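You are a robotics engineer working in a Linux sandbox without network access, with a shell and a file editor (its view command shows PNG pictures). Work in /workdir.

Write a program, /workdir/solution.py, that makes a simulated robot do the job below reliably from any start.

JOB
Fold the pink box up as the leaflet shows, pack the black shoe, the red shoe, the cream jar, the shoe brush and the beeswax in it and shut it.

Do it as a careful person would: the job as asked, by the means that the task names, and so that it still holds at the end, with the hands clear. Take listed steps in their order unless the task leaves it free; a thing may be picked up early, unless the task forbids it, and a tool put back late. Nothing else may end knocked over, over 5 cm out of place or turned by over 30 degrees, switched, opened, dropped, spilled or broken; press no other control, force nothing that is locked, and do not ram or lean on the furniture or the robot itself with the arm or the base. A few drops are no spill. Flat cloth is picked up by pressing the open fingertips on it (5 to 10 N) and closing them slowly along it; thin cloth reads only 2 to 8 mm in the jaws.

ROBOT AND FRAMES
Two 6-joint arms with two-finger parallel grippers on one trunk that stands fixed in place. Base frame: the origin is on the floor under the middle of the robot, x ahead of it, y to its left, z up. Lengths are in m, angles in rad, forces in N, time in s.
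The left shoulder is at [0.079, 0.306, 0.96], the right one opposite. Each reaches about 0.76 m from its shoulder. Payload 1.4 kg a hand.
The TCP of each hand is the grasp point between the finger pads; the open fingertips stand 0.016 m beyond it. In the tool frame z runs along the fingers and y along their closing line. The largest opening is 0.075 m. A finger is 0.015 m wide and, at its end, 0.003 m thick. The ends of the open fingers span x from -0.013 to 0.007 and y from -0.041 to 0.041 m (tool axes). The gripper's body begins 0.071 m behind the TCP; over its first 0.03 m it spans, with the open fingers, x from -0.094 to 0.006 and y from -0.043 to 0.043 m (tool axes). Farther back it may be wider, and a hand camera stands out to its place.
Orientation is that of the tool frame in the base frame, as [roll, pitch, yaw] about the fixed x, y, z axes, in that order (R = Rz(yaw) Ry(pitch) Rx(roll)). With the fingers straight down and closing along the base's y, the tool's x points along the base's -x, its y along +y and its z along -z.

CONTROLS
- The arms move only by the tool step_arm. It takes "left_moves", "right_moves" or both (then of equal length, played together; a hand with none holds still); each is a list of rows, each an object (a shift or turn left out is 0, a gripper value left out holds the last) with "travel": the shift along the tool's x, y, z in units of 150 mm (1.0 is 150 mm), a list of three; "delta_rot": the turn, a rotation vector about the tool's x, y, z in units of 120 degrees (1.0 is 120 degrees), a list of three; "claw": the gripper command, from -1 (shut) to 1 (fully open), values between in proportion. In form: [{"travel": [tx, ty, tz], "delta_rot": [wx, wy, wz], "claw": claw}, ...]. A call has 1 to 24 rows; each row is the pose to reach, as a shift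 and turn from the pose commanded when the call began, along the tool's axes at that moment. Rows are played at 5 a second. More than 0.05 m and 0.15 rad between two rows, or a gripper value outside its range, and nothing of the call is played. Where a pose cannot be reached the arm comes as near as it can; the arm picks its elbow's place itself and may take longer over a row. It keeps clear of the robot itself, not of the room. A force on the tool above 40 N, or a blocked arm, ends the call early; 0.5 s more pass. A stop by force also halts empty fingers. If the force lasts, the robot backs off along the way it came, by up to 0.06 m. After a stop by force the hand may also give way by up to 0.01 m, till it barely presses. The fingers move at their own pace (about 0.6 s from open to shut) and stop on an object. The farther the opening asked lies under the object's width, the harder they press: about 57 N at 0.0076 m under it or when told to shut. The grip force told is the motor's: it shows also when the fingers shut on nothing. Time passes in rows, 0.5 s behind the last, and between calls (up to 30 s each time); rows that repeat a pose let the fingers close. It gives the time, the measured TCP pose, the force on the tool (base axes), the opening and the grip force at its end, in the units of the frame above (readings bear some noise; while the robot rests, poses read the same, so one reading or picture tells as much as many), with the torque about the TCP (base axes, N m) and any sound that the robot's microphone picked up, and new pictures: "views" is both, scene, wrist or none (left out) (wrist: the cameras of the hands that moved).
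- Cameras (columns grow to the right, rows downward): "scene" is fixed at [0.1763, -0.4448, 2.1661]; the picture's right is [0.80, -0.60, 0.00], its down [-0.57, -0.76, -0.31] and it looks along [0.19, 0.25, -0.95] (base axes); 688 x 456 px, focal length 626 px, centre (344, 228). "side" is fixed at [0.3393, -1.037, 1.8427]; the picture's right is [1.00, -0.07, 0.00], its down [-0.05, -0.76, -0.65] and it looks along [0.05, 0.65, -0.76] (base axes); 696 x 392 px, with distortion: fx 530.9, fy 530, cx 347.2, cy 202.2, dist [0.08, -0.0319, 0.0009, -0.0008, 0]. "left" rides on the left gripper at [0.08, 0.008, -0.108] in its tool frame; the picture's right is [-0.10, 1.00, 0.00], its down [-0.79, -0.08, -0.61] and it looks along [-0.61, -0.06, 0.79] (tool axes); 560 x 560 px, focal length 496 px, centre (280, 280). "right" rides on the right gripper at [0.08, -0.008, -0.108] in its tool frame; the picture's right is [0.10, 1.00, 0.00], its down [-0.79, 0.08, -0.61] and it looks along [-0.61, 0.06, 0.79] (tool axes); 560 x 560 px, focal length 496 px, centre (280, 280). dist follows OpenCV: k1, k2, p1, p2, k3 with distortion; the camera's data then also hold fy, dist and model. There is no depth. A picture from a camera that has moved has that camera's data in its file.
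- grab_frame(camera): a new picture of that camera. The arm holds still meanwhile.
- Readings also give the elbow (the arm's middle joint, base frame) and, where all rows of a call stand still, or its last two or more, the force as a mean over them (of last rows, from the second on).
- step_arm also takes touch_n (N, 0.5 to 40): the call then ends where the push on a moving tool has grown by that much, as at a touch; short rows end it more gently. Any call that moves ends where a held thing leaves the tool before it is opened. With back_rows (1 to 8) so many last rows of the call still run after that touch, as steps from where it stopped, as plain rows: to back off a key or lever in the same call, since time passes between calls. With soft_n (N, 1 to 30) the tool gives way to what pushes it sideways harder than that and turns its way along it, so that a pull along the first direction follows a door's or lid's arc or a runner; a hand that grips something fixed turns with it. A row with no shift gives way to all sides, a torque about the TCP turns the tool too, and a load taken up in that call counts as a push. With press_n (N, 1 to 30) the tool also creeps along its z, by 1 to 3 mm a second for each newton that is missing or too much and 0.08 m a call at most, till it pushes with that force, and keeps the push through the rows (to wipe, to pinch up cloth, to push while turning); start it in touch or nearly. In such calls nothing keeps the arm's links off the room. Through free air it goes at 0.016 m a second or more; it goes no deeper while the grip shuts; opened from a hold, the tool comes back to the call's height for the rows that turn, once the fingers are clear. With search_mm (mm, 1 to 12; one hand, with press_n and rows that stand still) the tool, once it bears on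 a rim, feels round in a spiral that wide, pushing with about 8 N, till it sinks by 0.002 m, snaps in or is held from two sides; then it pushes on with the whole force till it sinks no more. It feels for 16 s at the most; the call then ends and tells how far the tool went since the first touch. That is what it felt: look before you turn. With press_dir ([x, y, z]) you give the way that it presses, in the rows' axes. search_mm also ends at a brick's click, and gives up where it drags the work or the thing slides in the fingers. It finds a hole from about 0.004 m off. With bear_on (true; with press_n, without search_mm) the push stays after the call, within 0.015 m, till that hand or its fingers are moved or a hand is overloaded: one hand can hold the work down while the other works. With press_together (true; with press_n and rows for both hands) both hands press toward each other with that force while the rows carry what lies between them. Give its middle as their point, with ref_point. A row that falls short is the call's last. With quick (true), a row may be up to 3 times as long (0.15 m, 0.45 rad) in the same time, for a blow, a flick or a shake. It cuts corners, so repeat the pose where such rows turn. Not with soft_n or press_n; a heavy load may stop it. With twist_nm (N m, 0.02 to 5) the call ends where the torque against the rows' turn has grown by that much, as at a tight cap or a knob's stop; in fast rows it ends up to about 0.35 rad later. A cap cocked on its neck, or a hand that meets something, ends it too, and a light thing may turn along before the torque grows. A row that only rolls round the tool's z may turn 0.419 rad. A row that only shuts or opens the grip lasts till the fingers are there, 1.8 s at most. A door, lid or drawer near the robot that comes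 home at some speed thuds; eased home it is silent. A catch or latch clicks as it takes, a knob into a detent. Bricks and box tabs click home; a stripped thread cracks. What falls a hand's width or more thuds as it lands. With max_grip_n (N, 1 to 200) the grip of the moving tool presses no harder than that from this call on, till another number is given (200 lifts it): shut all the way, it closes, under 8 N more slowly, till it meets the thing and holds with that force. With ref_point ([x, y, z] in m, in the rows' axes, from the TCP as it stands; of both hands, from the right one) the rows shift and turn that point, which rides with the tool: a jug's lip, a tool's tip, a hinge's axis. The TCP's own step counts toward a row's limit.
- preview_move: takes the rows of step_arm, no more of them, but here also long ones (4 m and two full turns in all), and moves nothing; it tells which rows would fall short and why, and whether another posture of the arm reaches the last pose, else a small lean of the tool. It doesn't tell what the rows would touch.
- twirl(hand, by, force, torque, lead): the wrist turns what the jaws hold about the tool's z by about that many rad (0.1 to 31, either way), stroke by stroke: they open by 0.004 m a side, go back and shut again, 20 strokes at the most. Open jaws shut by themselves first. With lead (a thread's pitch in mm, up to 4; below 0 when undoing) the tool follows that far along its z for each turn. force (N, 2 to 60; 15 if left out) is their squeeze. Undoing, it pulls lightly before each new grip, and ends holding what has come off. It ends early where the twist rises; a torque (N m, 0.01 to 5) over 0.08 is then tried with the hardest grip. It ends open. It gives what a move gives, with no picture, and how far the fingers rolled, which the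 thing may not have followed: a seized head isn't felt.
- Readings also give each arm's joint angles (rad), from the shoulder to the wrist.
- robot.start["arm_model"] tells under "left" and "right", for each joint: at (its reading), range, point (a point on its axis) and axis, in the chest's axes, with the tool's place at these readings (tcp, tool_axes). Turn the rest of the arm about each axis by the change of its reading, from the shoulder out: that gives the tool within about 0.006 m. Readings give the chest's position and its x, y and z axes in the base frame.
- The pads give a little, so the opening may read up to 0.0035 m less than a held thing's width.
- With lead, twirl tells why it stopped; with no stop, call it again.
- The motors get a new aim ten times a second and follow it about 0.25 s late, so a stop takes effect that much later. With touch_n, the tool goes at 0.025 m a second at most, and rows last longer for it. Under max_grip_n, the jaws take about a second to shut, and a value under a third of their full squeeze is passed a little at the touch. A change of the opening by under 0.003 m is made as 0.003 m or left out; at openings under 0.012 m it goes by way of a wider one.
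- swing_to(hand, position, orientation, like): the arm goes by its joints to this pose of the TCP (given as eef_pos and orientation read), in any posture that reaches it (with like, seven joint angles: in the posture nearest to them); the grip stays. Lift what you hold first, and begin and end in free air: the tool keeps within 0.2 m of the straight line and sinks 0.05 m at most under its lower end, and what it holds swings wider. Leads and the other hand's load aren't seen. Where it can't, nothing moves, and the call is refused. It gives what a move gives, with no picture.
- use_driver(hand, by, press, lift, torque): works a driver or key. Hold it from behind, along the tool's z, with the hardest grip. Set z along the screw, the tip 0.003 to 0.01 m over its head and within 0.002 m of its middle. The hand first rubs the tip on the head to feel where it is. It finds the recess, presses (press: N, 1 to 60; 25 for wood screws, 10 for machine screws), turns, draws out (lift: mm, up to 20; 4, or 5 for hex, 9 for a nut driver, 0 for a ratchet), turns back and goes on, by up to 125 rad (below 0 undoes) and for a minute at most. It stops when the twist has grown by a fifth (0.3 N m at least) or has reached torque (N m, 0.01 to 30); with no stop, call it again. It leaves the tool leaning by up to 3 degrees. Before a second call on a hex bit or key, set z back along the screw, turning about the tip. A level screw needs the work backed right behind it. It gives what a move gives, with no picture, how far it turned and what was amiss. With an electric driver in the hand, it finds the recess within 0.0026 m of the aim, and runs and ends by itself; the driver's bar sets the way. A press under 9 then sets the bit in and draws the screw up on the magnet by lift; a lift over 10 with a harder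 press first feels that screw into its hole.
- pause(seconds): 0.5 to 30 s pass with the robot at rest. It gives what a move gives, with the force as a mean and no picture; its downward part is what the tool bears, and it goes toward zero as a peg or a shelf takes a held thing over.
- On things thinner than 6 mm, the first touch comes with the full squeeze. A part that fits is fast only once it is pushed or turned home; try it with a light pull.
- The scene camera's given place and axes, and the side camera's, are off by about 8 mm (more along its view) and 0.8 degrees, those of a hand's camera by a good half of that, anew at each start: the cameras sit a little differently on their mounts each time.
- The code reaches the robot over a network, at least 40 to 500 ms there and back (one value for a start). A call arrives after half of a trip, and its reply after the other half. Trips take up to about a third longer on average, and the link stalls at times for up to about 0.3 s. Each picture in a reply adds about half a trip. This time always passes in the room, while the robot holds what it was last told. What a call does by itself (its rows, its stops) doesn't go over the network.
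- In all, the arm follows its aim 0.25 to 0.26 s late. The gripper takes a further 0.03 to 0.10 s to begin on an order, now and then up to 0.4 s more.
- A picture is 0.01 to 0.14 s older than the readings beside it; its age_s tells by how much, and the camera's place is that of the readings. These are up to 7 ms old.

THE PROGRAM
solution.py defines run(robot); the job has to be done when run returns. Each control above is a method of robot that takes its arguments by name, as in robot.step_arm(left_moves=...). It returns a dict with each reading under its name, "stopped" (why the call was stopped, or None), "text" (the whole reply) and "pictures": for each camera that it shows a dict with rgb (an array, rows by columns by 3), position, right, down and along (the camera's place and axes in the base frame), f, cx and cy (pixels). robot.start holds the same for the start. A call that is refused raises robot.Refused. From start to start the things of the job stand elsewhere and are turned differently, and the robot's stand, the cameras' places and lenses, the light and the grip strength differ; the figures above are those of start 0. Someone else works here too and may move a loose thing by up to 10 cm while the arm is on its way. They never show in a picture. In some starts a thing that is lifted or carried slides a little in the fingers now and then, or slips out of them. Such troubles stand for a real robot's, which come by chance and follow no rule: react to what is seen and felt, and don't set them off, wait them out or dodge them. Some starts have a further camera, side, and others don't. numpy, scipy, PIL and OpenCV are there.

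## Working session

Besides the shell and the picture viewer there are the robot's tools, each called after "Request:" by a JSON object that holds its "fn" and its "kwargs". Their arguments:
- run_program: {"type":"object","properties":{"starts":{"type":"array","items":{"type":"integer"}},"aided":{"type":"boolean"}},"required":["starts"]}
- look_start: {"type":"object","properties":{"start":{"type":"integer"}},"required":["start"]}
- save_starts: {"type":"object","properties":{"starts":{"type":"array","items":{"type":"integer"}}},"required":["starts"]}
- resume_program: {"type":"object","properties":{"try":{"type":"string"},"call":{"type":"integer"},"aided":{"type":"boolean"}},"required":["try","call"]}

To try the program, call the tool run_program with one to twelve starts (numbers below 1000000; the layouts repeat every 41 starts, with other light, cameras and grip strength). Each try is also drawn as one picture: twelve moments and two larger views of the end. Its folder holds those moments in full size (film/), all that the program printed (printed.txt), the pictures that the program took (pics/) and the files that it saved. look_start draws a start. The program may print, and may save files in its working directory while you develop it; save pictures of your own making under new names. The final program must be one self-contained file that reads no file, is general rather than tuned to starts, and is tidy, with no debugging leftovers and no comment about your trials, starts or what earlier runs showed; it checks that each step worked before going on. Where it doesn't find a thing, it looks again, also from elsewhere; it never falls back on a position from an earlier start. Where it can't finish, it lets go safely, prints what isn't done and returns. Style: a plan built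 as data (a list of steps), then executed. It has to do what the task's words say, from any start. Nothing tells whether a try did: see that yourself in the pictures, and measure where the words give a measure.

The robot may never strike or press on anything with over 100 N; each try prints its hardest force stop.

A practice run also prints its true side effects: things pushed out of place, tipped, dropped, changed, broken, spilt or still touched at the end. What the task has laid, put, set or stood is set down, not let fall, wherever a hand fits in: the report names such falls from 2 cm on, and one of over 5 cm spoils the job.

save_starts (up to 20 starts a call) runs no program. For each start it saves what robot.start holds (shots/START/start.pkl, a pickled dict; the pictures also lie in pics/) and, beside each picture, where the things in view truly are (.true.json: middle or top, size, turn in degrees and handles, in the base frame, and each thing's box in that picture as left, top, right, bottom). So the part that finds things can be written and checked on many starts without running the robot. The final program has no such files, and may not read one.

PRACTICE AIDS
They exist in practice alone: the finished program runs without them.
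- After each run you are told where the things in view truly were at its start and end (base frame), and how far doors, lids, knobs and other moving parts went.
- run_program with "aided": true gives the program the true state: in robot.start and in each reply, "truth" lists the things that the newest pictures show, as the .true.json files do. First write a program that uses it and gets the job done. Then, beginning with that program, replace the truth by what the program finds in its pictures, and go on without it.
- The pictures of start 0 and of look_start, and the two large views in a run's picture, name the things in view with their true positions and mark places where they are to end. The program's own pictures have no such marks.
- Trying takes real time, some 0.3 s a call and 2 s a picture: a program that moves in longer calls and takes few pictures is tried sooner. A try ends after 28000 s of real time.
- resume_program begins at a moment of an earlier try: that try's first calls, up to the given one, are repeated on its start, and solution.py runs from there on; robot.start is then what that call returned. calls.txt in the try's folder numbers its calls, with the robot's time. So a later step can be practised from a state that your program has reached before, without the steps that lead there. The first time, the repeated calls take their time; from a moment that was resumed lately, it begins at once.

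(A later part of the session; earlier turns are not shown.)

```bash
cd /workdir && cat src/g_fold.py src/h_move.py
```

```text
# ---------------------------------------------------------------- folding

def crease_frame(world, name):
    return world.panels()[PANELS[name][0]] @ CREASE[name]


def raised(world, *ignored):
    """Points on the rims of the panels that stand off the table."""
    rims = [apply(pose, RIMS[name][0]) for name, pose in world.panels().items() if name not in ignored]
    points = np.concatenate(rims)
    return points[points[:, 2] > TABLE + 12]


def holds(cell, spots, rolls, force):
    box = cell.world.box()
    options = [(Hold(arm, box, spot, roll + flip, lean, force), abs(lean) / 15)
               for arm in cell.arms.values() for spot in spots for roll in rolls for flip in (0, 180)
               for lean in (-30, -15, 0, 15, 30)]
    return [(hold, [hold.at(65), hold.at(32), hold.at(0), hold.at(0, 1)], cost) for hold, cost in options]


def take_places(cell, way, hover, hold=None):
    """Bring the working hand over its place, look, and set the other hand down on the blank."""
    world, before = cell.world, cell.world.box()
    park(cell, OTHER[way.arm.hand])
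    way.arm.swing(Pose(hover.tool, OPEN))
    world.doubt_box(3, 1)
    world.see_box(cell.look(way.arm.hand))
    moved = world.box() @ inverse(before)
    way.frame = moved @ way.frame
    if hold:
        hold.frame = moved @ hold.frame
        hold.arm.swing(hold.at(65))
        hold.arm.move(hold.at(10))
        hold.arm.settle(1.5)
        hold.arm.move(hold.at(0), hold.at(0, 1), step=5)


def leave_places(cell, way, hold=None):
    if hold:
        hold.arm.move(hold.at(0), step=8)
        hold.arm.move(hold.at(65))
    park(cell, OTHER[way.arm.hand], way.arm.hand)


class SideStroke(Finger):
    """The outer finger's pad lifts a side wall by its edge."""

    WIDTH, YIELD, FIRM, LEAN, GAP = 41.1, 5.7, 11.0, 4.0, 74.0

    def beside(self, height, force=(0, 0), off=5.0):
        return self.at(self.WIDTH + off, height - CARD / 2, self.LEAN, self.GAP, force)

    def along_arc(self, angle, rest, overlap, most):
        """The pose with the wall at an angle, its edge so far up the pad, and the force that this takes."""
        need = self.YIELD * np.clip((angle - rest) / (18 + 0.4 * rest), 0, 1)
        inward = min(most, max(need, 2.0) / max(sin(angle), 0.01))
        lift = (need - inward * sin(angle)) / max(cos(angle), 0.3)
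        x, z = self.WIDTH * cos(angle) + CARD / 2 * sin(angle), self.WIDTH * sin(angle) - CARD / 2 * cos(angle)
        return self.at(x, z - overlap, self.LEAN, self.GAP, (-inward, lift))

    def outline(self):
        return [self.beside(60), self.along_arc(0, 0, 0, self.FIRM), self.along_arc(24, 0, 0, self.FIRM),
                self.along_arc(45, 5, 3, 8), self.along_arc(70, 5, 3, 8)]


def lift_side_options(cell, name):
    frame, outward = crease_frame(cell.world, name), np.sign(CREASE[name][0, 3])
    strokes = [SideStroke(arm, frame, sense, pitch) for arm in cell.arms.values() for sense in (1, -1)
               for pitch in (-30, -20, -10, 0, 10, 20)]
    return ([(stroke, stroke.outline(), abs(stroke.pitch) / 8) for stroke in strokes],
            holds(cell, [(-outward * x, 0) for x in (20, 45, 70)], (-35, -15, 0, 15, 35), (2 * outward, 0, -23)),
            raised(cell.world, name, name.replace("side", "front ear"), name.replace("side", "back ear")))


def touch_table(finger, above, down):
    """Set the fingertip on the table, and take the height read there for the table's."""
    finger.arm.move(above)
    finger.arm.settle()
    finger.arm.move(Pose(down.tool, down.gap, at=down.at), down, step=5)
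    if -1.5 < finger.miss()[2] < 5:
        finger.frame = shift(z=finger.miss()[2]) @ finger.frame


def meet_edge(stroke, force):
    """Push the pad against the flap's edge, and take the place where it stops for the edge's."""
    touch_table(stroke, stroke.beside(10), stroke.beside(0, (0, -2)))
    show("down", stroke)
    stroke.arm.move(stroke.beside(0, (-3, -3), 0), stroke.beside(0, (-force, -2), 0), step=6)
    show("push", stroke)
    stroke.frame = shift(*np.clip(stroke.miss()[:2], -10, 10)) @ stroke.frame
    stroke.arm.move(stroke.beside(0, (-force, -2), 0), step=6)
    show("anch", stroke)


def lift_side(cell, name):
    score, stroke, hold = arrange(*lift_side_options(cell, name))
    note(name, score, stroke, hold)
    arm = stroke.arm
    take_places(cell, stroke, stroke.beside(60), hold)
    frame = stroke.frame
    meet_edge(stroke, stroke.FIRM)
    for angle in range(10, 39, 4):
        arm.move(stroke.along_arc(angle, 0, 0, stroke.FIRM), step=3)
        show(angle, stroke)
        if stroke.place()[1] > stroke.WIDTH * sin(23) - CARD / 2 or stroke.push()[0] > -6:
            break
    if stroke.push()[0] > -6:
        arm.move(stroke.at(-20, 25, stroke.LEAN, stroke.GAP))
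    stroke.frame = frame
    arm.move(stroke.beside(12), step=12)
    meet_edge(stroke, 8)
    arm.move(*[stroke.along_arc(angle, 5, 3, 8) for angle in range(10, 71, 5)], step=3)
    show("up", stroke)
    stroke.frame = frame
    arm.move(stroke.beside(35), stroke.beside(60), step=10)
    show("rel", stroke)
    leave_places(cell, stroke, hold)
    cell.world.set_angle(name, 43, 10)


class Clamp(Finger):
    """The jaws take a raised flap from its free edge and turn it round its crease; the table holds the rest flat."""

    def __init__(self, arm, frame, sense, pitch, radius, along=0.0):
        super().__init__(arm, frame, sense, pitch, along)
        self.radius = radius

    def around(self, angle, inner=0.0, outer=0.0, back=0.0, press=0.0):
        """The tool in line with the flap at an angle, the pads so far to its inner and outer side."""
        radius = self.radius + back
        return self.at(radius * cos(angle) + outer * sin(angle), radius * sin(angle) - outer * cos(angle),
                       90 - angle, inner + outer, (0, -press))

    def carried(self, start, box, half=0.0, back=0.0):
        """The tool on an upright wall when the box has gone from its start to another place."""
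        pose = self.around(84, half, half, back)
        return Pose(box @ inverse(start) @ pose.tool, pose.gap)


def bend_side_options(cell, name):
    frame = crease_frame(cell.world, name)
    clamps = [Clamp(arm, frame, sense, pitch, 15) for arm in cell.arms.values() for sense in (1, -1)
              for pitch in (-40, -30, -20, -10, 0, 10, 20)]
    return ([(clamp, [clamp.around(75, 8, 32, 60), clamp.around(75, 8, 32), clamp.around(110), clamp.around(145, press=3)],
              abs(clamp.pitch) / 8) for clamp in clamps], None,
            raised(cell.world, name, name.replace("side", "front ear"), name.replace("side", "back ear")))


def bend_side(cell, name):
    score, clamp, _ = arrange(*bend_side_options(cell, name))
    note(name, score, clamp)
    arm = clamp.arm
    take_places(cell, clamp, clamp.around(75, 8, 32, 60))
    arm.move(clamp.around(75, 8, 32, 30))
    arm.settle(1.5)
    arm.move(clamp.around(75, 8, 32))
    show("astride", clamp)
    arm.move(*[clamp.around(75, 8, outer) for outer in (24, 16, 8)], *[clamp.around(75, half, half) for half in (4, 0, 0, 0)])
    show("clamped", clamp)
    arm.move(*[clamp.around(angle, press=3) for angle in np.linspace(80, 146, 12)], turn=7)
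    cell.call("pause", seconds=7)
    show("over", clamp)
    arm.move(*[clamp.around(angle) for angle in range(135, 84, -10)])
    arm.move(*[clamp.around(85, 12, 12)] * 3, clamp.around(85, 12, 12, 60))
    show("rel", clamp)
    leave_places(cell, clamp)
    cell.world.set_angle(name, 85, 3)


class Twist:
    """The jaws take a flap whose crease stands upright from above, and roll to fold it."""

    MOST = 153.0

    def __init__(self, arm, frame, sense, radius, height, ahead):
        self.arm, self.frame, self.radius, self.height, self.ahead = arm, frame, radius, height, ahead
        down = np.array([0, -np.sign(frame[2, 1]), 0])
        self.turn = pose_of(np.c_[(sense, 0, 0), np.cross(down, (sense, 0, 0)), down], (0, 0, 0))

    def at(self, angle, gap=0.0, lift=0.0):
        """The tool on the flap at an angle; it does not roll back farther than it starts ahead of the flap."""
        spot = apply(ry(-angle), (self.radius, 0, 0))
        turn = ry(-max(angle, self.ahead)) @ self.turn
        return Pose(self.frame @ shift(*spot) @ turn @ shift(z=-TIP - self.height - lift), gap)

    def astride(self, lift=0.0):
        return self.at(0, 20 + 0.55 * self.ahead, lift)

    def outline(self):
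        return [self.astride(45), self.astride(), *map(self.at, np.linspace(self.ahead, self.MOST, 5)), self.at(89, 20, 45)]


def ear_options(cell, name):
    world, outward = cell.world, np.sign(CREASE[name][0, 3])
    frame = crease_frame(world, name)
    twists = [Twist(arm, frame, sense, 33, 1, ahead) for arm in cell.arms.values() for sense in (1, -1) for ahead in (0, 30, 58)]
    return ([(twist, twist.outline(), twist.ahead / 20) for twist in twists],
            holds(cell, [(-outward * x, y) for x, y in ((65, 0), (80, 175), (0, 200), (70, -125))], (-45, 0, 45, 90), (0, 0, -8)),
            raised(world, name, PANELS[name][0]))


def fold_ear(cell, name):
    score, twist, hold = arrange(*ear_options(cell, name))
    note(name, score, twist, hold)
    arm, wide = twist.arm, twist.astride().gap
    take_places(cell, twist, twist.astride(45), hold)
    arm.move(twist.astride(45), twist.astride(45), twist.astride(25))
    arm.settle(1.5)
    arm.move(twist.astride(), *[twist.at(twist.ahead * share, wide * (1 - share)) for share in (0.25, 0.5, 0.75, 1, 1, 1)], step=10)
    show("clamped", twist)
    arm.move(*[twist.at(angle) for angle in np.linspace(twist.ahead, twist.MOST, 12)], turn=7)
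    cell.call("pause", seconds=5)
    show("over", twist)
    arm.move(*[twist.at(angle) for angle in range(139, 88, -10)], *[twist.at(89, 20)] * 2, twist.at(89, 20, 45), turn=7)
    show("rel", twist)
    leave_places(cell, twist, hold)
    cell.world.set_angle(name, 89, 5)


class Roll(Finger):
    """The inner fingertip lifts the front wall by the inner wall's edge, pushes it over and presses it down inside."""

    WIDTH, TORQUE, BACK, GAP, LEAN = 87.6, 270.0, 2.7, 55.0, -2.0
    TOP, TOP_WIDTH = 41.1, 6.6

    def tip(self, x, z, force=(0, 0), gap=GAP, lean=LEAN):
        return self.at(x, z, lean, gap, force, inner=True)

    def beside(self, height, force=(0, 0), off=5.0):
        return self.tip(self.WIDTH + self.BACK + off, height - CARD / 2, force)

    def rising(self, angle, overlap):
        """The three panels rise as one, their edge so far up the finger's back."""
        need = np.interp(angle, (0, 22, 40, 85), (0, 300, 310, 220)) / self.WIDTH
        inward = min(8.0, max(need, 2.0) / max(sin(angle), 0.01))
        lift = (need - inward * sin(angle)) / max(cos(angle), 0.3)
        x, z = self.WIDTH * cos(angle) + CARD / 2 * sin(angle), self.WIDTH * sin(angle) - CARD / 2 * cos(angle)
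        return self.tip(x + self.BACK + 0.17 * overlap, z - overlap, (-inward, lift))

    def tipping(self, angle, overlap):
        """The front wall stands against the sides, and the inner wall tips over by an angle."""
        radius = self.WIDTH - self.TOP - overlap
        along, across = np.array([-sin(angle), cos(angle)]), np.array([-cos(angle), -sin(angle)])
        x, z = (self.BACK, self.TOP) + radius * along - CARD / 2 * across
        slant = min(24, 97 - angle)
        force = self.TORQUE / radius * min(angle / 22, 1) / cos(slant)
        return self.tip(x, z, (-force * cos(angle + slant), -force * sin(angle + slant)))

    def sinking(self, angle, overlap):
        """The inner wall goes down from level, while the outer pad backs the front wall."""
        radius = self.WIDTH - self.TOP - self.TOP_WIDTH - self.BACK - overlap
        x = -self.TOP_WIDTH - radius * cos(angle) - CARD / 2 * sin(angle)
        z = self.TOP - radius * sin(angle) + CARD / 2 * cos(angle)
        return self.tip(x, z, (0, -self.TORQUE / radius * cos(angle)), CARD / 2 - x, 0)

    def outline(self):
        return [self.beside(60), self.rising(0, 0), self.rising(45, 3), self.tipping(28, 8), self.tipping(60, 8),
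                self.sinking(20, 8), self.sinking(80, 8)]


def roll_options(cell):
    frame = crease_frame(cell.world, "front wall")
    rolls = [Roll(arm, frame, sense, pitch) for arm in cell.arms.values() for sense in (1, -1)
             for pitch in (-30, -20, -10, 0, 10, 20)]
    return ([(roll, roll.outline(), abs(roll.pitch) / 6) for roll in rolls],
            holds(cell, [(x, 45) for x in (-35, 0, 35)], (70, 90, 110), (0, -3, -22)),
            raised(cell.world, "front wall", "wall top", "inner wall", "left tab", "right tab", "left front ear", "right front ear"))


# ---------------------------------------------------------------- sliding the blank

class Press:
    """Shut fingertips that press on a spot of a panel and take the blank along. The panel drags at its corners."""

    FORCE, DRAG = 9.0, 0.38

    def __init__(self, arm, panel, spot, lean):
        self.arm, self.spot, self.lean = arm, spot, lean
        low, high = SLABS[panel].min(0), SLABS[panel].max(0)
        u, v = (spot - low[:2]) / (high - low)[:2]
        self.corners = [(x, y, 0) for x in (low[0], high[0]) for y in (low[1], high[1])]
        self.shares = np.outer((1 - u, u), (1 - v, v)).ravel()

    def at(self, box, height=0.0, force=(0, 0, 0)):
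        point = apply(box, (*self.spot, CARD + height))
        end = np.array([-FINGER_END * np.sign(self.lean), 0, TIP])
        return Pose(shift(*point) @ upright(self.arm.hand, point, self.lean) @ shift(*-end), 0.0, force, end)

    def travel(self, start, goal):
        """How far the fingertips go, and how far the panel's corners do."""
        ways = np.linalg.norm(apply(goal - start, [(*self.spot, 0)] + self.corners), axis=1)
        return np.array([ways[0], ways[1:] @ self.shares])

    def along(self, boxes, drag=DRAG):
        ways = unit(np.gradient([apply(box, (*self.spot, 0)) for box in boxes], axis=0))
        return [self.at(box, 0, self.FORCE * (drag * way - (0, 0, 1))) for box, way in zip(boxes, ways)]


def drag_of(presses, start, goal):
    tips, corners = sum(press.travel(start, goal) for press in presses)
    return Press.DRAG * corners / tips


PRESS_SPOTS = [(panel, (sign * x, y)) for sign, end in ((-1, "left "), (1, "right ")) for panel, x, y in (
    ("inner wall", 100, -140), ("inner wall", 55, -140), ("front wall", 105, -91), (end + "front ear", 142, -94),
    (end + "back ear", 142, 88), ("back wall", 105, 88), ("back wall", 55, 88), (end + "wing", 133, 175),
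    ("lid", 95, 130), ("lid", 95, 215), ("lid", 30, 215), ("lid flap", 85, 252), ("lid flap", 30, 252))]


def glide(start, goal, count):
    """The blank's poses on the way, its middle going straight."""
    middle = shift(y=50)
    a, b = start @ middle, goal @ middle
    turn = turn_of(inverse(a) @ b)[2]
    return [shift(*(b - a)[:3, 3] * share) @ a @ rz(turn * share) @ inverse(middle) for share in np.linspace(0, 1, count)]


def slide_options(cell, goal, edge):
    boxes, obstacles = glide(cell.world.box(), goal, 4), raised(cell.world)
    sweeps = {hand: [] for hand in HANDS}
    for panel, spot in PRESS_SPOTS:
        if min(apply(box, (*spot, 0))[0] for box in boxes) < edge + 25:
            continue
        for hand, arm in cell.arms.items():
            options = [Press(arm, panel, spot, lean) for lean in (0, 15, 30)]
            options = [(Sweep(arm, [press.at(boxes[0], 60), *press.along(boxes), press.at(goal, 60)]), press)
                       for press in options]
            sweep, press = max(options, key=lambda option: option[0].room - option[1].lean / 10)
            if sweep.room > 3 and (not len(obstacles) or hand_clearance(press.at(boxes[0]).tool, 0, obstacles) > 6):
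                sweeps[hand].append((sweep, press))
    best = (-np.inf, None, None)
    for left, left_press in sweeps["left"]:
        for right, right_press in sweeps["right"]:
            apart = np.linalg.norm(np.subtract(left_press.spot, right_press.spot))
            cost = 150 * (drag_of((left_press, right_press), boxes[0], goal) - Press.DRAG) + max(250 - apart, 0) / 15
            score = min(left.room, right.room, 12) - cost
            if score > best[0]:
                score = min(score, between(left.balls, right.balls) - 10 - cost)
                best = max(best, (score, left_press, right_press), key=lambda option: option[0])
    return best


def slide(cell, goal, edge):
    world = cell.world
    score, *presses = slide_options(cell, goal, edge)
    start = world.box()
    drag = min(drag_of(presses, start, goal), 0.55)
    print("slide", score, drag, [(p.spot, p.lean) for p in presses])
    way = max(np.linalg.norm(apply(goal, (*press.spot, 0)) - apply(start, (*press.spot, 0))) for press in presses)
    boxes = glide(start, goal, int(way / 9) + 3)

    def both(poses, step):
        return cell.play({press.arm: press.arm.rows(poses(press), step, 8) for press in presses})

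    for press in presses:
        press.arm.swing(press.at(start, 60))
    both(lambda press: [press.at(start, 8)], 20)
    both(lambda press: [press.at(start), press.at(start, 0, (0, 0, -press.FORCE)), press.along(boxes, drag)[0]], 6)
    both(lambda press: press.along(boxes, drag)[1:], 45)
    print([(p.arm.tool() - p.arm.goal.tool)[:3, 3] for p in presses])
    both(lambda press: [press.at(goal, 0, (0, 0, -press.FORCE)), press.at(goal), press.at(goal, 60)], 12)
    park(cell)
    world.state[world.BOX] = *goal[:2, 3], bearing(*goal[:2, 0])
    world.doubt_box(30, 10)
    view = cell.look("scene")
    return world.see_box(view, world.search_box(view, 40, 20, grain=4), (4, 3, 2, 2))


def route(start, stops, count):
    return [start] + [box for a, b in zip([start] + stops, stops) for box in glide(a, b, count)[1:]]


def carry_options(cell, stops):
    world = cell.world
    boxes = route(world.box(), stops, 3)
    options = []
    for name in ("left side", "right side"):
        clamps = [Clamp(arm, crease_frame(world, name), sense, pitch, 23) for arm in cell.arms.values()
                  for sense in (1, -1) for pitch in (-30, -15, 0, 15, 30)]
        for clamp in clamps:
            options.append((clamp, [clamp.carried(boxes[0], box, 14, back) for box in boxes for back in (45, 0)], abs(clamp.pitch) / 8))
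    return options, None, ()


def carry(cell, *stops):
    world, stops, goal = cell.world, list(stops), stops[-1]
    score, clamp, _ = arrange(*carry_options(cell, stops))
    note("carry", score, clamp)
    arm = clamp.arm
    take_places(cell, clamp, clamp.around(84, 14, 14, 45))
    start = world.box()
    arm.move(clamp.around(84, 14, 14, 30))
    arm.settle(1.5)
    arm.move(clamp.around(84, 14, 14), *[clamp.around(84)] * 4)
    show("clamped", clamp)
    arm.move(*[clamp.carried(start, box) for box in route(start, stops, 10)[1:]], step=12, turn=4)
    arm.settle(1.5)
    show("there", clamp)
    arm.move(*[clamp.carried(start, goal, 14)] * 3, clamp.carried(start, goal, 14, 45))
    leave_places(cell, clamp)
    world.state[world.BOX] = *goal[:2, 3], bearing(*goal[:2, 0])
    world.doubt_box(8, 3)
    return world.see_box(cell.look("scene"), None, (8, 5, 4, 3, 2, 2))
```

```bash
cd /workdir && cat src/d_see.py
```

```text
# ---------------------------------------------------------------- seeing

# One finger's outline as its hand camera sees it (tool axes, y counted from the pad).
FINGER = np.array([(-34.28, 0, -24), (-6.22, 0, 15.04), (6.55, 0, 15.04), (6.55, 2.73, 15.04),
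                   (6.55, 7.46, -11.94), (6.55, 15.39, -31)])
FINGER_SAMPLES = ((0.05, 0.93, 14), (0.2, 0.8, 4), (0.35, 0.65, 3), (0.12, 0.85, 8), (0.12, 0.9, 10))


class View:
    """One picture, with what the robot read when it was taken."""

    def __init__(self, camera, picture, arm=None):
        self.camera, self.focal = camera, picture["f"]
        self.centre = np.array([picture["cx"], picture["cy"]], float)
        axes = Rotation.from_matrix(np.c_[picture["right"], picture["down"], picture["along"]]).as_matrix()
        self.mount = pose_of(axes, np.array(picture["position"]) * 1000)
        if arm:
            self.mount = inverse(arm.read_pose()) @ self.mount
            self.joints, self.gap = arm.bent_joints(), arm.gap()
        self.rgb = cv2.GaussianBlur(picture["rgb"].astype(np.float32), (0, 0), 0.8)
        red, green, blue = np.moveaxis(self.rgb, 2, 0)
        self.bright = self.rgb.max(2)
        self.redness, self.blueness = (red - green) / (red + green + 10), (blue - green) / (blue + green + 10)
        lit = np.percentile(self.bright[:len(red) * 2 // 3], 70)
        self.clear = cv2.erode((self.bright > 0.45 * lit).astype(np.uint8), np.ones((5, 5))) > 0
        card = self.clear & (self.redness > 0.1) & (self.redness < 0.24) & (self.blueness > -0.05)
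        self.card_redness = np.median(self.redness[card]) if card.sum() > 300 else 0.16
        self.pink = np.clip((self.redness - self.card_redness) / 0.16 + 1, -0.2, 1.2)
        self.clear &= (self.redness < self.card_redness + 0.14) & ((self.pink < 0.4) | (self.blueness > -0.08))

    def pixels(self, points):
        """Where points, given in the camera's frame, fall in the picture."""
        return points[..., :2] / np.maximum(points[..., 2:], 5) * self.focal + self.centre

    def hull(self, points):
        return cv2.convexHull(np.round(np.clip(self.pixels(points), -9000, 9000)).astype(np.int32))


def sample(image, pixels, outside=0.0, order=1):
    return map_coordinates(image, [pixels[..., 1], pixels[..., 0]], order=order, cval=outside, output=np.float32)


def find_edges(image, usable, pixels, normals, reach, least):
    """Along each normal, the offset of the image's steepest fall, and whether there is one."""
    offsets = np.arange(-reach - 2, reach + 2.1, 0.5)
    spots = pixels[:, None] + normals[:, None] * offsets[:, None]
    values, good = sample(image, spots), sample(usable.astype(np.uint8), spots, order=0)
    fall = (values[:, :-6] - values[:, 6:]) * good[:, :-6] * good[:, 6:] * good[:, 3:-3]
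    offsets = offsets[3:-3]
    best = np.clip((fall * (1 - 0.3 * abs(offsets) / reach)).argmax(1), 1, len(offsets) - 2)
    before, peak, after = (fall[np.arange(len(best)), best + i] for i in (-1, 0, 1))
    found = (peak > least) & (before > 0) & (after > 0) & (peak >= 0.95 * np.maximum(before, after))
    return offsets[best] + np.clip(0.25 * (before - after) / np.minimum(before - 2 * peak + after, -1e-6), -0.5, 0.5), found


class World:
    """A Kalman filter over the box's place and creases, the arms' joint offsets and the cameras' mounts."""

    BOX = np.arange(3)
    ANGLE = {name: 3 + i for i, name in enumerate(HINGES)}
    OFFSETS = {"left": np.arange(17, 23), "right": np.arange(23, 29)}
    MOUNT = {"left": np.arange(29, 35), "right": np.arange(35, 41), "scene": np.arange(41, 47)}
    STAND = {"left": np.arange(47, 52), "right": np.arange(52, 57)}
    JITTER = np.arange(57, 63)
    JITTER_SPREAD = [0.7, 0.7, 0.7, 0.12, 0.12, 0.12]

    def __init__(self):
        joints, mount = [1.0, 1.0, 1.0, 3.0, 3.0, 3.0], [4.5, 4.5, 5.0, 0.35, 0.35, 0.35]
        spread = ([50, 50, 20] + [0.05] * len(HINGES) + joints * 2 + mount * 2 + [8, 8, 14, 0.8, 0.8, 0.8]
                  + [8, 5, 4, 0.5, 0.7] * 2 + self.JITTER_SPREAD)
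        self.state, self.covariance = np.zeros(len(spread)), np.diag(np.square(spread))

    def offsets(self, hand):
        return np.radians(self.state[self.OFFSETS[hand]])

    def stand(self, hand, state=None):
        """The small pose by which an arm as a whole stands off its nominal place."""
        foot = shift(60, 300 * SIDE[hand], 960)
        return foot @ nudge(np.r_[(self.state if state is None else state)[self.STAND[hand]], 0]) @ inverse(foot)

    def box(self, state=None):
        x, y, yaw = (self.state if state is None else state)[self.BOX]
        return shift(x, y, TABLE) @ rz(yaw)

    def angle(self, name):
        return self.state[self.ANGLE[name]]

    def panels(self, state=None):
        state = self.state if state is None else state
        return unfold(self.box(state), {name: state[i] for name, i in self.ANGLE.items()})

    def camera(self, view, state=None):
        state = self.state if state is None else state
        pose = view.mount @ nudge(state[self.MOUNT[view.camera]]) @ nudge(state[self.JITTER])
        if view.camera in HANDS:
            joints = view.joints + np.radians(state[self.OFFSETS[view.camera]])
            pose = self.stand(view.camera, state) @ forward(view.camera, joints) @ pose
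        return pose

    def doubt_box(self, shift_by, turn_by):
        self.covariance[self.BOX, self.BOX] += np.square([shift_by, shift_by, turn_by])

    def set_angle(self, name, angle, spread):
        self._reset(self.ANGLE[name], angle, spread)

    def _reset(self, index, value, spread):
        self.state[index] = value
        self.covariance[index, :] = self.covariance[:, index] = 0
        self.covariance[index, index] = np.square(spread)

    def _fit(self, state, active, measure, reaches):
        """Iterate edge search and a robust Gauss-Newton step; gives the state, its covariance and the last misses."""
        prior, state = np.linalg.inv(self.covariance), state.copy()
        for reach in reaches:
            offset, expected = measure(state, reach)
            misses, slopes = offset(state), np.zeros((0, len(state)))
            if len(misses) < 12:
                return self.state, self.covariance, misses, expected
            slopes = np.zeros((len(misses), len(state)))
            for i in active:
                moved = state.copy()
                moved[i] += 0.01
                slopes[:, i] = (offset(moved) - misses) / 0.01
            scale, step = max(0.7, reach / 5), np.zeros(len(state))
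            for _ in range(6):
                weights = 1 / (1 + ((misses + slopes @ step) / scale) ** 2) / (2 * scale) ** 2
                information = prior + slopes.T @ (slopes * weights[:, None])
                step = -np.linalg.solve(information, slopes.T @ (weights * misses) + prior @ (state - self.state))
            state += step
            misses = misses + slopes @ step
        return state, np.linalg.inv(information), misses, expected

    def _accept(self, state, covariance):
        self.state, self.covariance = state, covariance
        self._reset(self.JITTER, 0.0, self.JITTER_SPREAD)

    def see_fingers(self, view):
        """Calibrate a hand camera's mount from the outline of its own fingers."""
        points = np.concatenate([FINGER[i] + np.linspace(*shares)[:, None] * (FINGER[i + 1] - FINGER[i])
                                 for i, shares in enumerate(FINGER_SAMPLES)]) + (0, view.gap / 2, 0)
        along = np.concatenate([np.tile(unit(FINGER[i + 1] - FINGER[i]), (shares[2], 1))
                                for i, shares in enumerate(FINGER_SAMPLES)])
        points, along = np.r_[points, points * (1, -1, 1)], np.r_[along, -along * (1, -1, 1)]
        index = self.MOUNT[view.camera]

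        def pixels(state, at):
            return view.pixels(apply(inverse(view.mount @ nudge(state[index])), at))

        def measure(state, reach):
            start = pixels(state, points)
            normals = unit(pixels(state, points + along) - start) @ [[0, -1], [1, 0]]
            offsets, found = find_edges(-view.bright, view.bright >= 0, start, normals, reach, 25)
            edges = start + normals * offsets[:, None]
            return (lambda trial: ((pixels(trial, points) - edges) * normals).sum(1)[found]), len(points)

        state, covariance, misses, expected = self._fit(self.state, index, measure, (35, 25, 12, 8, 5, 3, 3))
        good = (abs(misses) < 0.8).sum() > 0.7 * expected
        if good:
            self._accept(state, covariance)
        return good

    def _outline(self, view, state, free):
        """The rim points that stand against the background: per panel, and all their pixels and outward normals."""
        to_camera = inverse(self.camera(view, state))
        poses = {name: to_camera @ pose for name, pose in self.panels(state).items()}
        covered = np.zeros(view.pink.shape, np.uint8)
        for name, pose in poses.items():
            cv2.fillConvexPoly(covered, view.hull(apply(pose, SLABS[name])), 1)
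        rims, spots, normals = {}, [], []
        for name, pose in poses.items():
            points, along = RIMS[name]
            eye = inverse(pose)[:3, 3]
            across = unit(np.cross(along, points - eye))
            across *= np.sign((across * np.cross(along, (0, 0, 1))).sum(1))[:, None]
            points = points + np.sign(across[:, 2:]) * (0, 0, CARD / 2)
            seen = apply(pose, points)
            spot = view.pixels(seen)
            normal = unit(view.pixels(apply(pose, points + along)) - spot) @ [[0, -1], [1, 0]]
            normal *= np.sign(((view.pixels(apply(pose, points + across)) - spot) * normal).sum(1))[:, None]
            keep = seen[:, 2] > 30
            for distance in (2, (2 + free) / 2, free):
                keep &= sample(covered, spot + normal * distance, 1, 0) == 0
            rims[name] = points[keep]
            spots.append(spot[keep])
            normals.append(normal[keep])
        return rims, np.concatenate(spots), np.concatenate(normals)

    def see_box(self, view, start=None, reaches=(14, 8, 5, 3, 3)):
        """Fit the box's outline; gives the share of the outline in view that matches, and takes a good fit over."""
        def measure(state, reach):
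            rims, spots, normals = self._outline(view, state, reach + 3)
            offsets, found = find_edges(view.pink, view.clear, spots, normals, reach, 0.3)
            edges = spots + normals * offsets[:, None]

            def offset(trial):
                to_camera, poses = inverse(self.camera(view, trial)), self.panels(trial)
                seen = np.concatenate([apply(to_camera @ poses[name], points) for name, points in rims.items()])
                return ((view.pixels(seen) - edges) * normals).sum(1)[found]

            clear = view.clear.astype(np.uint8)
            return offset, (sample(clear, spots + 4 * normals, 0, 0) * sample(clear, spots - 4 * normals, 0, 0)).sum()

        loose = [i for i in self.ANGLE.values() if self.covariance[i, i] > 0.01]
        active = np.r_[self.BOX, loose, self.OFFSETS.get(view.camera, []), self.STAND.get(view.camera, []),
                       self.MOUNT[view.camera], self.JITTER].astype(int)
        state, covariance, misses, expected = self._fit(self.state if start is None else start, active, measure, reaches)
        share = (abs(misses) < 1.3).sum() / max(expected, 30)
        if share > 0.6:
            self._accept(state, covariance)
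        return share

    def search_box(self, view, shift_by, turn_by, start=None, grain=8.0):
        """The state with the box at the place, within the given ranges, where its outline suits the picture best."""
        state = (self.state if start is None else start).copy()
        poses, box = self.panels(state), self.box(state)
        camera = self.camera(view, state)
        wide = View.__new__(View)
        wide.focal, wide.centre, wide.pink = 300.0, np.array([450.0, 450.0]), np.zeros((900, 900))
        wide.camera, wide.mount, wide.joints = view.camera, view.mount, getattr(view, "joints", None)
        rims, spots, normals = self._outline(wide, state, 8)
        points = np.concatenate([apply(poses[name], rim) for name, rim in rims.items()])
        outward = np.c_[normals, np.zeros(len(normals))] @ camera[:3, :3].T
        points, outward = points[::3], outward[::3]
        probes = apply(inverse(box), np.concatenate([points + outward * grain * k for k in (-0.7, -2, 0.7, 2)]))
        signs = np.repeat([1, 1, -1, -1], len(points))
        vote = cv2.GaussianBlur(np.where(view.clear, np.clip(2 * view.pink - 1, -1, 1), 0).astype(np.float32), (0, 0), 1.5)
        steps = np.arange(-(shift_by // grain), shift_by // grain + 1) * grain
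        shifts = np.array([(x, y, 0) for x in steps for y in steps])
        to_camera, best = inverse(camera), (-np.inf, None)
        for turn in np.arange(-(turn_by // (grain / 2)), turn_by // (grain / 2) + 1) * grain / 2:
            seen = apply(to_camera @ box @ rz(turn), probes) + (shifts @ to_camera[:3, :3].T)[:, None]
            scores = sample(vote, view.pixels(seen), order=0) @ signs
            if scores.max() > best[0]:
                best = scores.max(), (*shifts[scores.argmax(), :2], turn)
        state[self.BOX] += best[1]
        return state
```

View /workdir/start0/pics/000_scene.png

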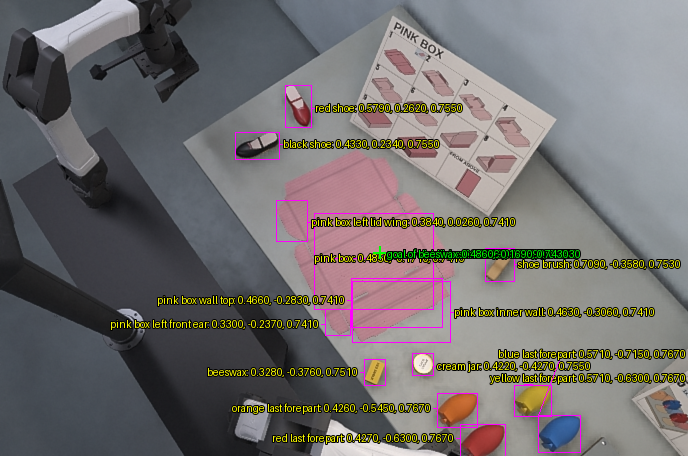

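```bash
cd /workdir && tail -40 runs/072_start18/printed.txt; cat mont.py; ls runs | tail -5; ls runs/072_start18 | head -30
```

```text
== carry score 20 left {'sense': -1, 'along': 0.0, 'pitch': -15, 'radius': 23} None
== carry score 18 left {'sense': -1, 'along': 0.0, 'pitch': -30, 'radius': 23} None
CHECKPOINT carried call 180 t342
== left front ear score 16 right {'radius': 33, 'height': 1, 'ahead': 58} (array([ 80., 175.]), [0.0, -0.0, -1.0])
   over SL85 FL153 BL-7 BR-4 FW1 BW-5 LID4
   rel SL85 FL90 BR-4 FW1 BW-1 LID1
scene 0.84 [354.5   4.3  -0.5] SL88 SR87 FL89 | 350 0 z742 yaw0 t0 
== right front ear score 22 right {'radius': 33, 'height': 1, 'ahead': 0} (array([-80., 175.]), [0.0, -0.0, -1.0])
   over SR87 FR147 BL-7 BR-4 FW1
   rel SR85 FR86 BL-7 FW1
scene 0.84 [353.2   3.6  -1.1] SL88 SR87 FL89 FR89 | 349 0 z742 yaw-1 t0 
== left back ear score 18 left {'radius': 33, 'height': 1, 'ahead': 58} (array([  70., -125.]), [0.0, 0.26, -0.97])
   over SL86 SR84 FL90 FR86 BL151 FW-5 WT1 IW2 BW1
   rel SL85 SR84 FR86 BL89 FW-1
scene 0.87 [351.1   3.9  -0.7] SL88 SR87 FL89 FR90 BL89 | 346 1 z742 yaw-1 t0 
== right back ear score 20 left {'radius': 33, 'height': 1, 'ahead': 0} (array([ -70., -125.]), [0.0, -0.0, -1.0])
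   over SL85 SR86 FL90 FR86 BR146
   rel SL85 SR85 FL90 BR85
scene 0.83 [348.4   5.8   0.1] SL88 SR87 FL89 FR91 BL89 BR89 | 344 2 z742 yaw0 t0 
CHECKPOINT B call 253 t516
== roll score 14 right {'sense': 1, 'along': 0.0, 'pitch': 10} (array([ 0., 45.]), [-0.09, -0.24, -0.97])
  rel tip [96.8  1.1] P [0.1 0.3 1.1] g55 SL85 FW1 WT1 IW1
  80 tip [19.3 83.5] P [-2.8 -0.3  0.1] g55 SL85 FW72 WT8 IW7
overlap 2.6
overlap 3.5
overlap 3.5
  95 tip [-17.   87.5] P [-0.1 -0.1 -0.3] g55 FL90 FW40 WT0 IW0
  ('tip', 30) tip [-36.9  70.3] P [-0.2 -0.  -0.7] g55 FL90 FW40 WT0 IW0
Traceback (most recent call last):
  File "solution.py", line 1361, in run
    front(cell)
    ~~~~~^^^^^^
  File "solution.py", line 1347, in front
    for a in range(30, 91, 15): arm.move(*[roll.tipping(b, ov) for b in (a-10, a-5, a)], step=5); show(('tip', a), roll); assert np.linalg.norm(roll.push()) > 3
                                                                                                                                 ^^^^^^^^^^^^^^^^^^^^^^^^^^^^^^^
AssertionError
import sys,cv2,glob,numpy as np,os
os.path.exists("/workdir/v/a.png") and os.remove("/workdir/v/a.png")
# mont.py run cols size pattern...
run=sorted(glob.glob(f'/workdir/runs/*{sys.argv[1]}*'))[-1] if sys.argv[1]!='last' else sorted(glob.glob('/workdir/runs/*'))[-1]
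cols=int(sys.argv[2]); w=int(sys.argv[3]); fs=[]
for p in sys.argv[4:]:
    sl=slice(None)
    if '@' in p: p,x=p.split('@'); sl=eval('np.s_['+x+']')
    g=sorted(glob.glob(run+'/'+p))[sl]; fs+=g if isinstance(g,list) else [g]
I=[]
for f in fs:
    i=cv2.imread(f)
    if f.endswith(('left.png','right.png')): i=i[::-1,::-1]
    i=cv2.resize(i,(w,int(i.shape[0]*w/i.shape[1])),interpolation=cv2.INTER_AREA if w<i.shape[1] else cv2.INTER_CUBIC).copy()
    cv2.putText(i,os.path.basename(f)[:-4],(3,14),0,0.5,(0,255,255),1); I.append(i)
rows=[]
for k in range(0,len(I),cols):
    r=I[k:k+cols]; h=max(i.shape[0] for i in r)
    r=np.hstack([np.pad(i,((0,h-i.shape[0]),(0,0),(0,0))) for i in r]); rows.append(np.pad(r,((0,0),(0,cols*w-r.shape[1]),(0,0))))
cv2.imwrite('/workdir/v/a.png',np.vstack(rows)); print(run,len(I))
068_start18
069_start18
070_start18
071_start18
072_start18
calls.txt
ck_B.pkl
ck_carried.pkl
film
film.png
pics
printed.txt
solution.py
view_062.pkl
view_100.pkl
view_113.pkl
view_115.pkl
view_148.pkl
view_160.pkl
view_162.pkl
view_170.pkl
view_172.pkl
view_180.pkl
view_182.pkl
view_197.pkl
view_199.pkl
view_217.pkl
view_219.pkl
view_235.pkl
view_237.pkl
view_253.pkl
view_255.pkl
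```

```bash
cd /workdir && python3 - <<'E'
import re
s=open('src/g_fold.py').read()
s=s.replace('''    def rising(self, angle, overlap):
        """The three panels rise as one, their edge so far up the finger's back."""
        need = np.interp(angle, (0, 22, 40, 85), (0, 300, 310, 220)) / self.WIDTH
        inward = min(8.0, max(need, 2.0) / max(sin(angle), 0.01))
''','''    def rising(self, angle, overlap, rest=None):
        """The three panels rise as one, their edge so far up the finger's back; rest is where they spring back to."""
        need = np.interp(angle, (0, 22, 40, 85), (0, 300, 310, 220)) / self.WIDTH
        inward = min(8.0, max(need, 2.0) / max(sin(angle), 0.01))
        if rest:
            need = np.interp(angle, (rest, 85), (0, 220)) / self.WIDTH
            inward = need / sin(angle)
''')
open('src/g_fold.py','w').write(s)
E
cat > y4.py <<'E'
def meet(roll, force):
    touch_table(roll, roll.beside(10), roll.beside(0, (0, -2)))
    roll.arm.move(roll.beside(0, (-3, -3), 0), roll.beside(0, (-force, -2), 0), step=6)
    roll.frame = shift(*np.clip(roll.miss()[:2], -10, 10)) @ roll.frame
    roll.arm.move(roll.beside(0, (-force, -2), 0), step=6)
def front(cell):
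    score, roll, hold = arrange(*roll_options(cell)); note('roll', score, roll, hold); arm = roll.arm
    take_places(cell, roll, roll.beside(60), hold); frame = roll.frame
    meet(roll, 7)
    arm.move(*[roll.rising(a, 0) for a in (6, 12, 18, 20, 18, 12, 6)], roll.beside(4, (-2, 0), 0), roll.beside(4), step=4); show('rel', roll)
    roll.frame = frame
    meet(roll, 5); ov = 3
    arm.move(*[roll.rising(b, ov) for b in range(5, 91, 5)], step=5); show(90, roll)
    assert roll.push()[0] < -1.5
    cell.call('pause', seconds=3)
    arm.move(*[roll.rising(b, ov, 48) for b in range(80, 29, -10)], step=10); show('back', roll); ov = 9
    arm.move(*[roll.rising(b, ov, 48) for b in range(30, 96, 5)], step=8); show(95, roll)
    for a in range(30, 91, 15): arm.move(*[roll.tipping(b, ov) for b in (a-10, a-5, a)], step=5); show(('tip', a), roll); assert np.linalg.norm(roll.push()) > 3
    assert roll.place()[1] < 47
    for a in range(0, 91, 15): arm.move(*[roll.sinking(b, ov) for b in (a-10, a-5, a)][2*(a==0):], step=5, views='wrist'); show(('sink', a), roll)
    cell.call('pause', seconds=1); arm.move(*[roll.tip(-20, 12, gap=35, lean=0)]*3, roll.tip(-20, 70, gap=35, lean=0)); show('rel', roll)
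    leave_places(cell, roll, hold); cell.look('scene'); print(hinges()); checkpoint(cell, 'roll')
def run(robot):
    global hinges
    cell = begin(robot); DEV.strict = True; w = cell.world
    hinges = lambda: ' '.join('%s%.0f' % (v, DEV.truth[k]['now']) for k, v in SHORT.items() if k in DEV.seen and v in ('FW', 'WT', 'IW', 'FL', 'SL'))
    front(cell)
E
./mk.sh y4.py runs/072_start18/ck_B.pkl && python3 dryrun.py 2>&1 | tail -3
```

```text
call 253
== roll score 14 right {'sense': 1, 'along': 0.0, 'pitch': 10} (array([ 0., 45.]), [-0.09, -0.24, -0.97])

dry ok 291 calls 2 s
```

Request:
{"fn": "resume_program", "kwargs": {"try": "072_start18", "call": 253, "aided": true}}

```text
start 18: the program ran to its end; ended at 615 s after 47 calls; force stops 0; side effects: none; picture: runs/073_start18/film.png
truly, at the start (base frame, m): pink box middle [0.369, -0.078, 0.741], turned -2.0 degrees; black shoe middle [0.467, 0.286, 0.755], turned 96.0 degrees; pink box inside top [0.369, -0.077, 0.743], turned -2.0 degrees; red shoe middle [0.308, 0.339, 0.755], turned -48.0 degrees; cream jar middle [0.199, -0.373, 0.755], turned 26.0 degrees; shoe brush middle [0.521, -0.323, 0.753], turned -135.0 degrees; beeswax middle [0.433, -0.295, 0.751], turned -139.0 degrees; pink box inner wall middle [0.363, -0.215, 0.741], turned to 0.0 degrees (shut 90.0, open 0.0); pink box wall top middle [0.364, -0.192, 0.741], turned to -0.0 degrees (shut 90.0, open 0.0); pink box front wall middle [0.365, -0.168, 0.741], turned to -0.0 degrees (shut 90.0, open 0.0); pink box left front ear middle [0.223, -0.164, 0.741], turned to 0.0 degrees (shut 90.0, open 0.0); pink box left side middle [0.227, -0.072, 0.741], turned to 0.0 degrees (shut 90.0, open 0.0); pink box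 right front ear middle [0.507, -0.175, 0.741], turned to 0.0 degrees (shut 90.0, open 0.0); orange last forepart middle [0.326, -0.445, 0.767], turned -90.0 degrees; pink box right side middle [0.511, -0.084, 0.741], turned to 0.0 degrees (shut 90.0, open 0.0); pink box back wall middle [0.372, 0.011, 0.741], turned to -0.0 degrees (shut 90.0, open 0.0)
truly, at the end (base frame, m): pink box middle [0.344, 0.001, 0.741], turned 0.0 degrees; black shoe middle [0.473, 0.293, 0.755], turned 91.0 degrees; pink box inside top [0.344, 0.003, 0.743], turned 0.0 degrees; red shoe middle [0.308, 0.339, 0.755], turned -48.0 degrees; cream jar middle [0.199, -0.373, 0.755], turned 26.0 degrees; shoe brush middle [0.521, -0.323, 0.753], turned -135.0 degrees; beeswax middle [0.433, -0.295, 0.751], turned -139.0 degrees; red last forepart middle [0.327, -0.53, 0.767], turned -90.0 degrees; green last forepart middle [0.326, -0.615, 0.767], turned -90.0 degrees; orange last forepart middle [0.326, -0.445, 0.767], turned -90.0 degrees; yellow last forepart middle [0.471, -0.53, 0.767], turned -90.0 degrees; blue last forepart middle [0.471, -0.615, 0.767], turned -90.0 degrees; pink box lid flap middle [0.343, 0.256, 0.742], turned to 0.3 degrees (shut 90.0, open 0.0)
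truly, parts that move: pink box inner wall turns from 90 (shut) to 0 (open) degrees: 0 at the start, -0.1 to 54.5 on the way, 28.1 at the end; pink box wall top turns from 90 (shut) to 0 (open) degrees: -0 at the start, -0.1 to 99.1 on the way, 57.8 at the end; pink box front wall turns from 90 (shut) to 0 (open) degrees: -0 at the start, -5.1 to 91.7 on the way, 52.4 at the end; pink box left front ear turns from 90 (shut) to 0 (open) degrees: 0 at the start, -18.3 to 152.8 on the way, 88.6 at the end; pink box left side turns from 90 (shut) to 0 (open) degrees: 0 at the start, 0 to 144.1 on the way, 85.4 at the end; pink box right front ear turns from 90 (shut) to 0 (open) degrees: 0 at the start, -15.2 to 147.3 on the way, 86.5 at the end; pink box right side turns from 90 (shut) to 0 (open) degrees: 0 at the start, 0 to 143.1 on the way, 84.8 at the end; pink box back wall turns from 90 (shut) to 0 (open) degrees: -0 at the start, -6.4 to 1.2 on the way, 0.1 at the end
== roll score 14 right {'sense': 1, 'along': 0.0, 'pitch': 10} (array([ 0., 45.]), [-0.09, -0.24, -0.97])
  rel tip [95.3  2.6] P [-0.2  0.1 -0.1] g55 SL85 FW1 WT1 IW1
  90 tip [ 4.3 84.4] P [-2.5  0.1  0.1] g55 SL85 FL90 FW83 WT8 IW7
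  back tip [80.3 38.5] P [ 0.  -0.1  0.7] g55 SL85 FW43 WT1 IW1
  95 tip [-3.9 78.9] P [-1.8  0.2  0. ] g55 FL90 FW91 WT7 IW5
  ('tip', 30) tip [-16.2  74.5] P [-4.5  0.  -6.1] g55 FL109 FW92 WT17 IW13
  ('tip', 45) tip [-23.6  68.7] P [-2.9 -0.2 -6.9] g55 FL110 FW92 WT31 IW13
  ('tip', 60) tip [-28.4  61.5] P [-1.3 -0.2 -7.9] g55 FL109 FW92 WT45 IW13
  ('tip', 75) tip [-30.7  51.7] P [ 0.5 -0.4 -7.5] g55 FL98 FW91 WT62 IW13
  ('tip', 90) tip [-33.6  41. ] P [ 0.8 -0.2 -6.4] g55 FL99 FW91 WT80 IW13
  ('sink', 0) tip [-33.7  35.7] P [ 0.3  0.1 -6.7] g36 FL98 FW91 WT89 IW12
  ('sink', 15) tip [-32.5  32.4] P [-0.3 -0.1 -8.2] g36 SL91 FL97 FW91 WT95 IW12
  ('sink', 30) tip [-30.9  30.6] P [-0.8 -0.3 -9.3] g34 SL92 FL97 FW91 WT97 IW12
  ('sink', 45) tip [-26.6  30.1] P [ -1.   -0.5 -10.1] g30 SL92 FL96 FW91 WT98 IW15
  ('sink', 60) tip [-22.2  30.4] P [ -1.2  -0.8 -10. ] g26 SL92 FL96 FW91 WT98 IW20
  ('sink', 75) tip [-16.1  30.6] P [-1.2 -0.7 -9.3] g18 SL92 FL94 FW91 WT99 IW33
  ('sink', 90) tip [-9.5 30.6] P [-1.  -0.9 -7.3] g13 SL92 FL93 FW91 WT99 IW54
  rel tip [-19.8  69.8] P [0.5 0.2 0.1] g35 FL89 FW52 WT58 IW28

CHECKPOINT roll call 300 t614
```

```bash
cd /workdir && python3 - <<'E'
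s=open('y4.py').read()
a=s.index("    for a in range(0, 91, 15): arm.move(*[roll.sinking"); b=s.index("    cell.call('pause', seconds=1)")
s=s[:a]+'''    for z, f in ((34, 8), (28, 12), (22, 12), (17, 10)): arm.move(roll.tip(-33, z, (0, -f), 35, 0), step=4); show(('down', z), roll)
    for f in (13, 16):
        if roll.place()[1] > 21: arm.move(roll.tip(-33, 17, (0, -f), 35, 0), step=4); show(('down', f), roll)
    for g, z, f in ((29, 14, 6), (23, 12, 4), (17, 12, 2), (12, 12, 0), (8, 12, 0), (4, 12, 0)):
        arm.move(*[roll.tip(1.5 - max(g, 9.5), z, (0, -f), g, 0)]*2, step=4, views='wrist'); show(('gap', g), roll); print(arm.reading('grasp_force'))
'''+s[b:]
open('y4.py','w').write(s)
E
./mk.sh y4.py runs/072_start18/ck_B.pkl && python3 dryrun.py 2>&1 | tail -1
```

```text
call 253
dry ok 294 calls 2 s
```

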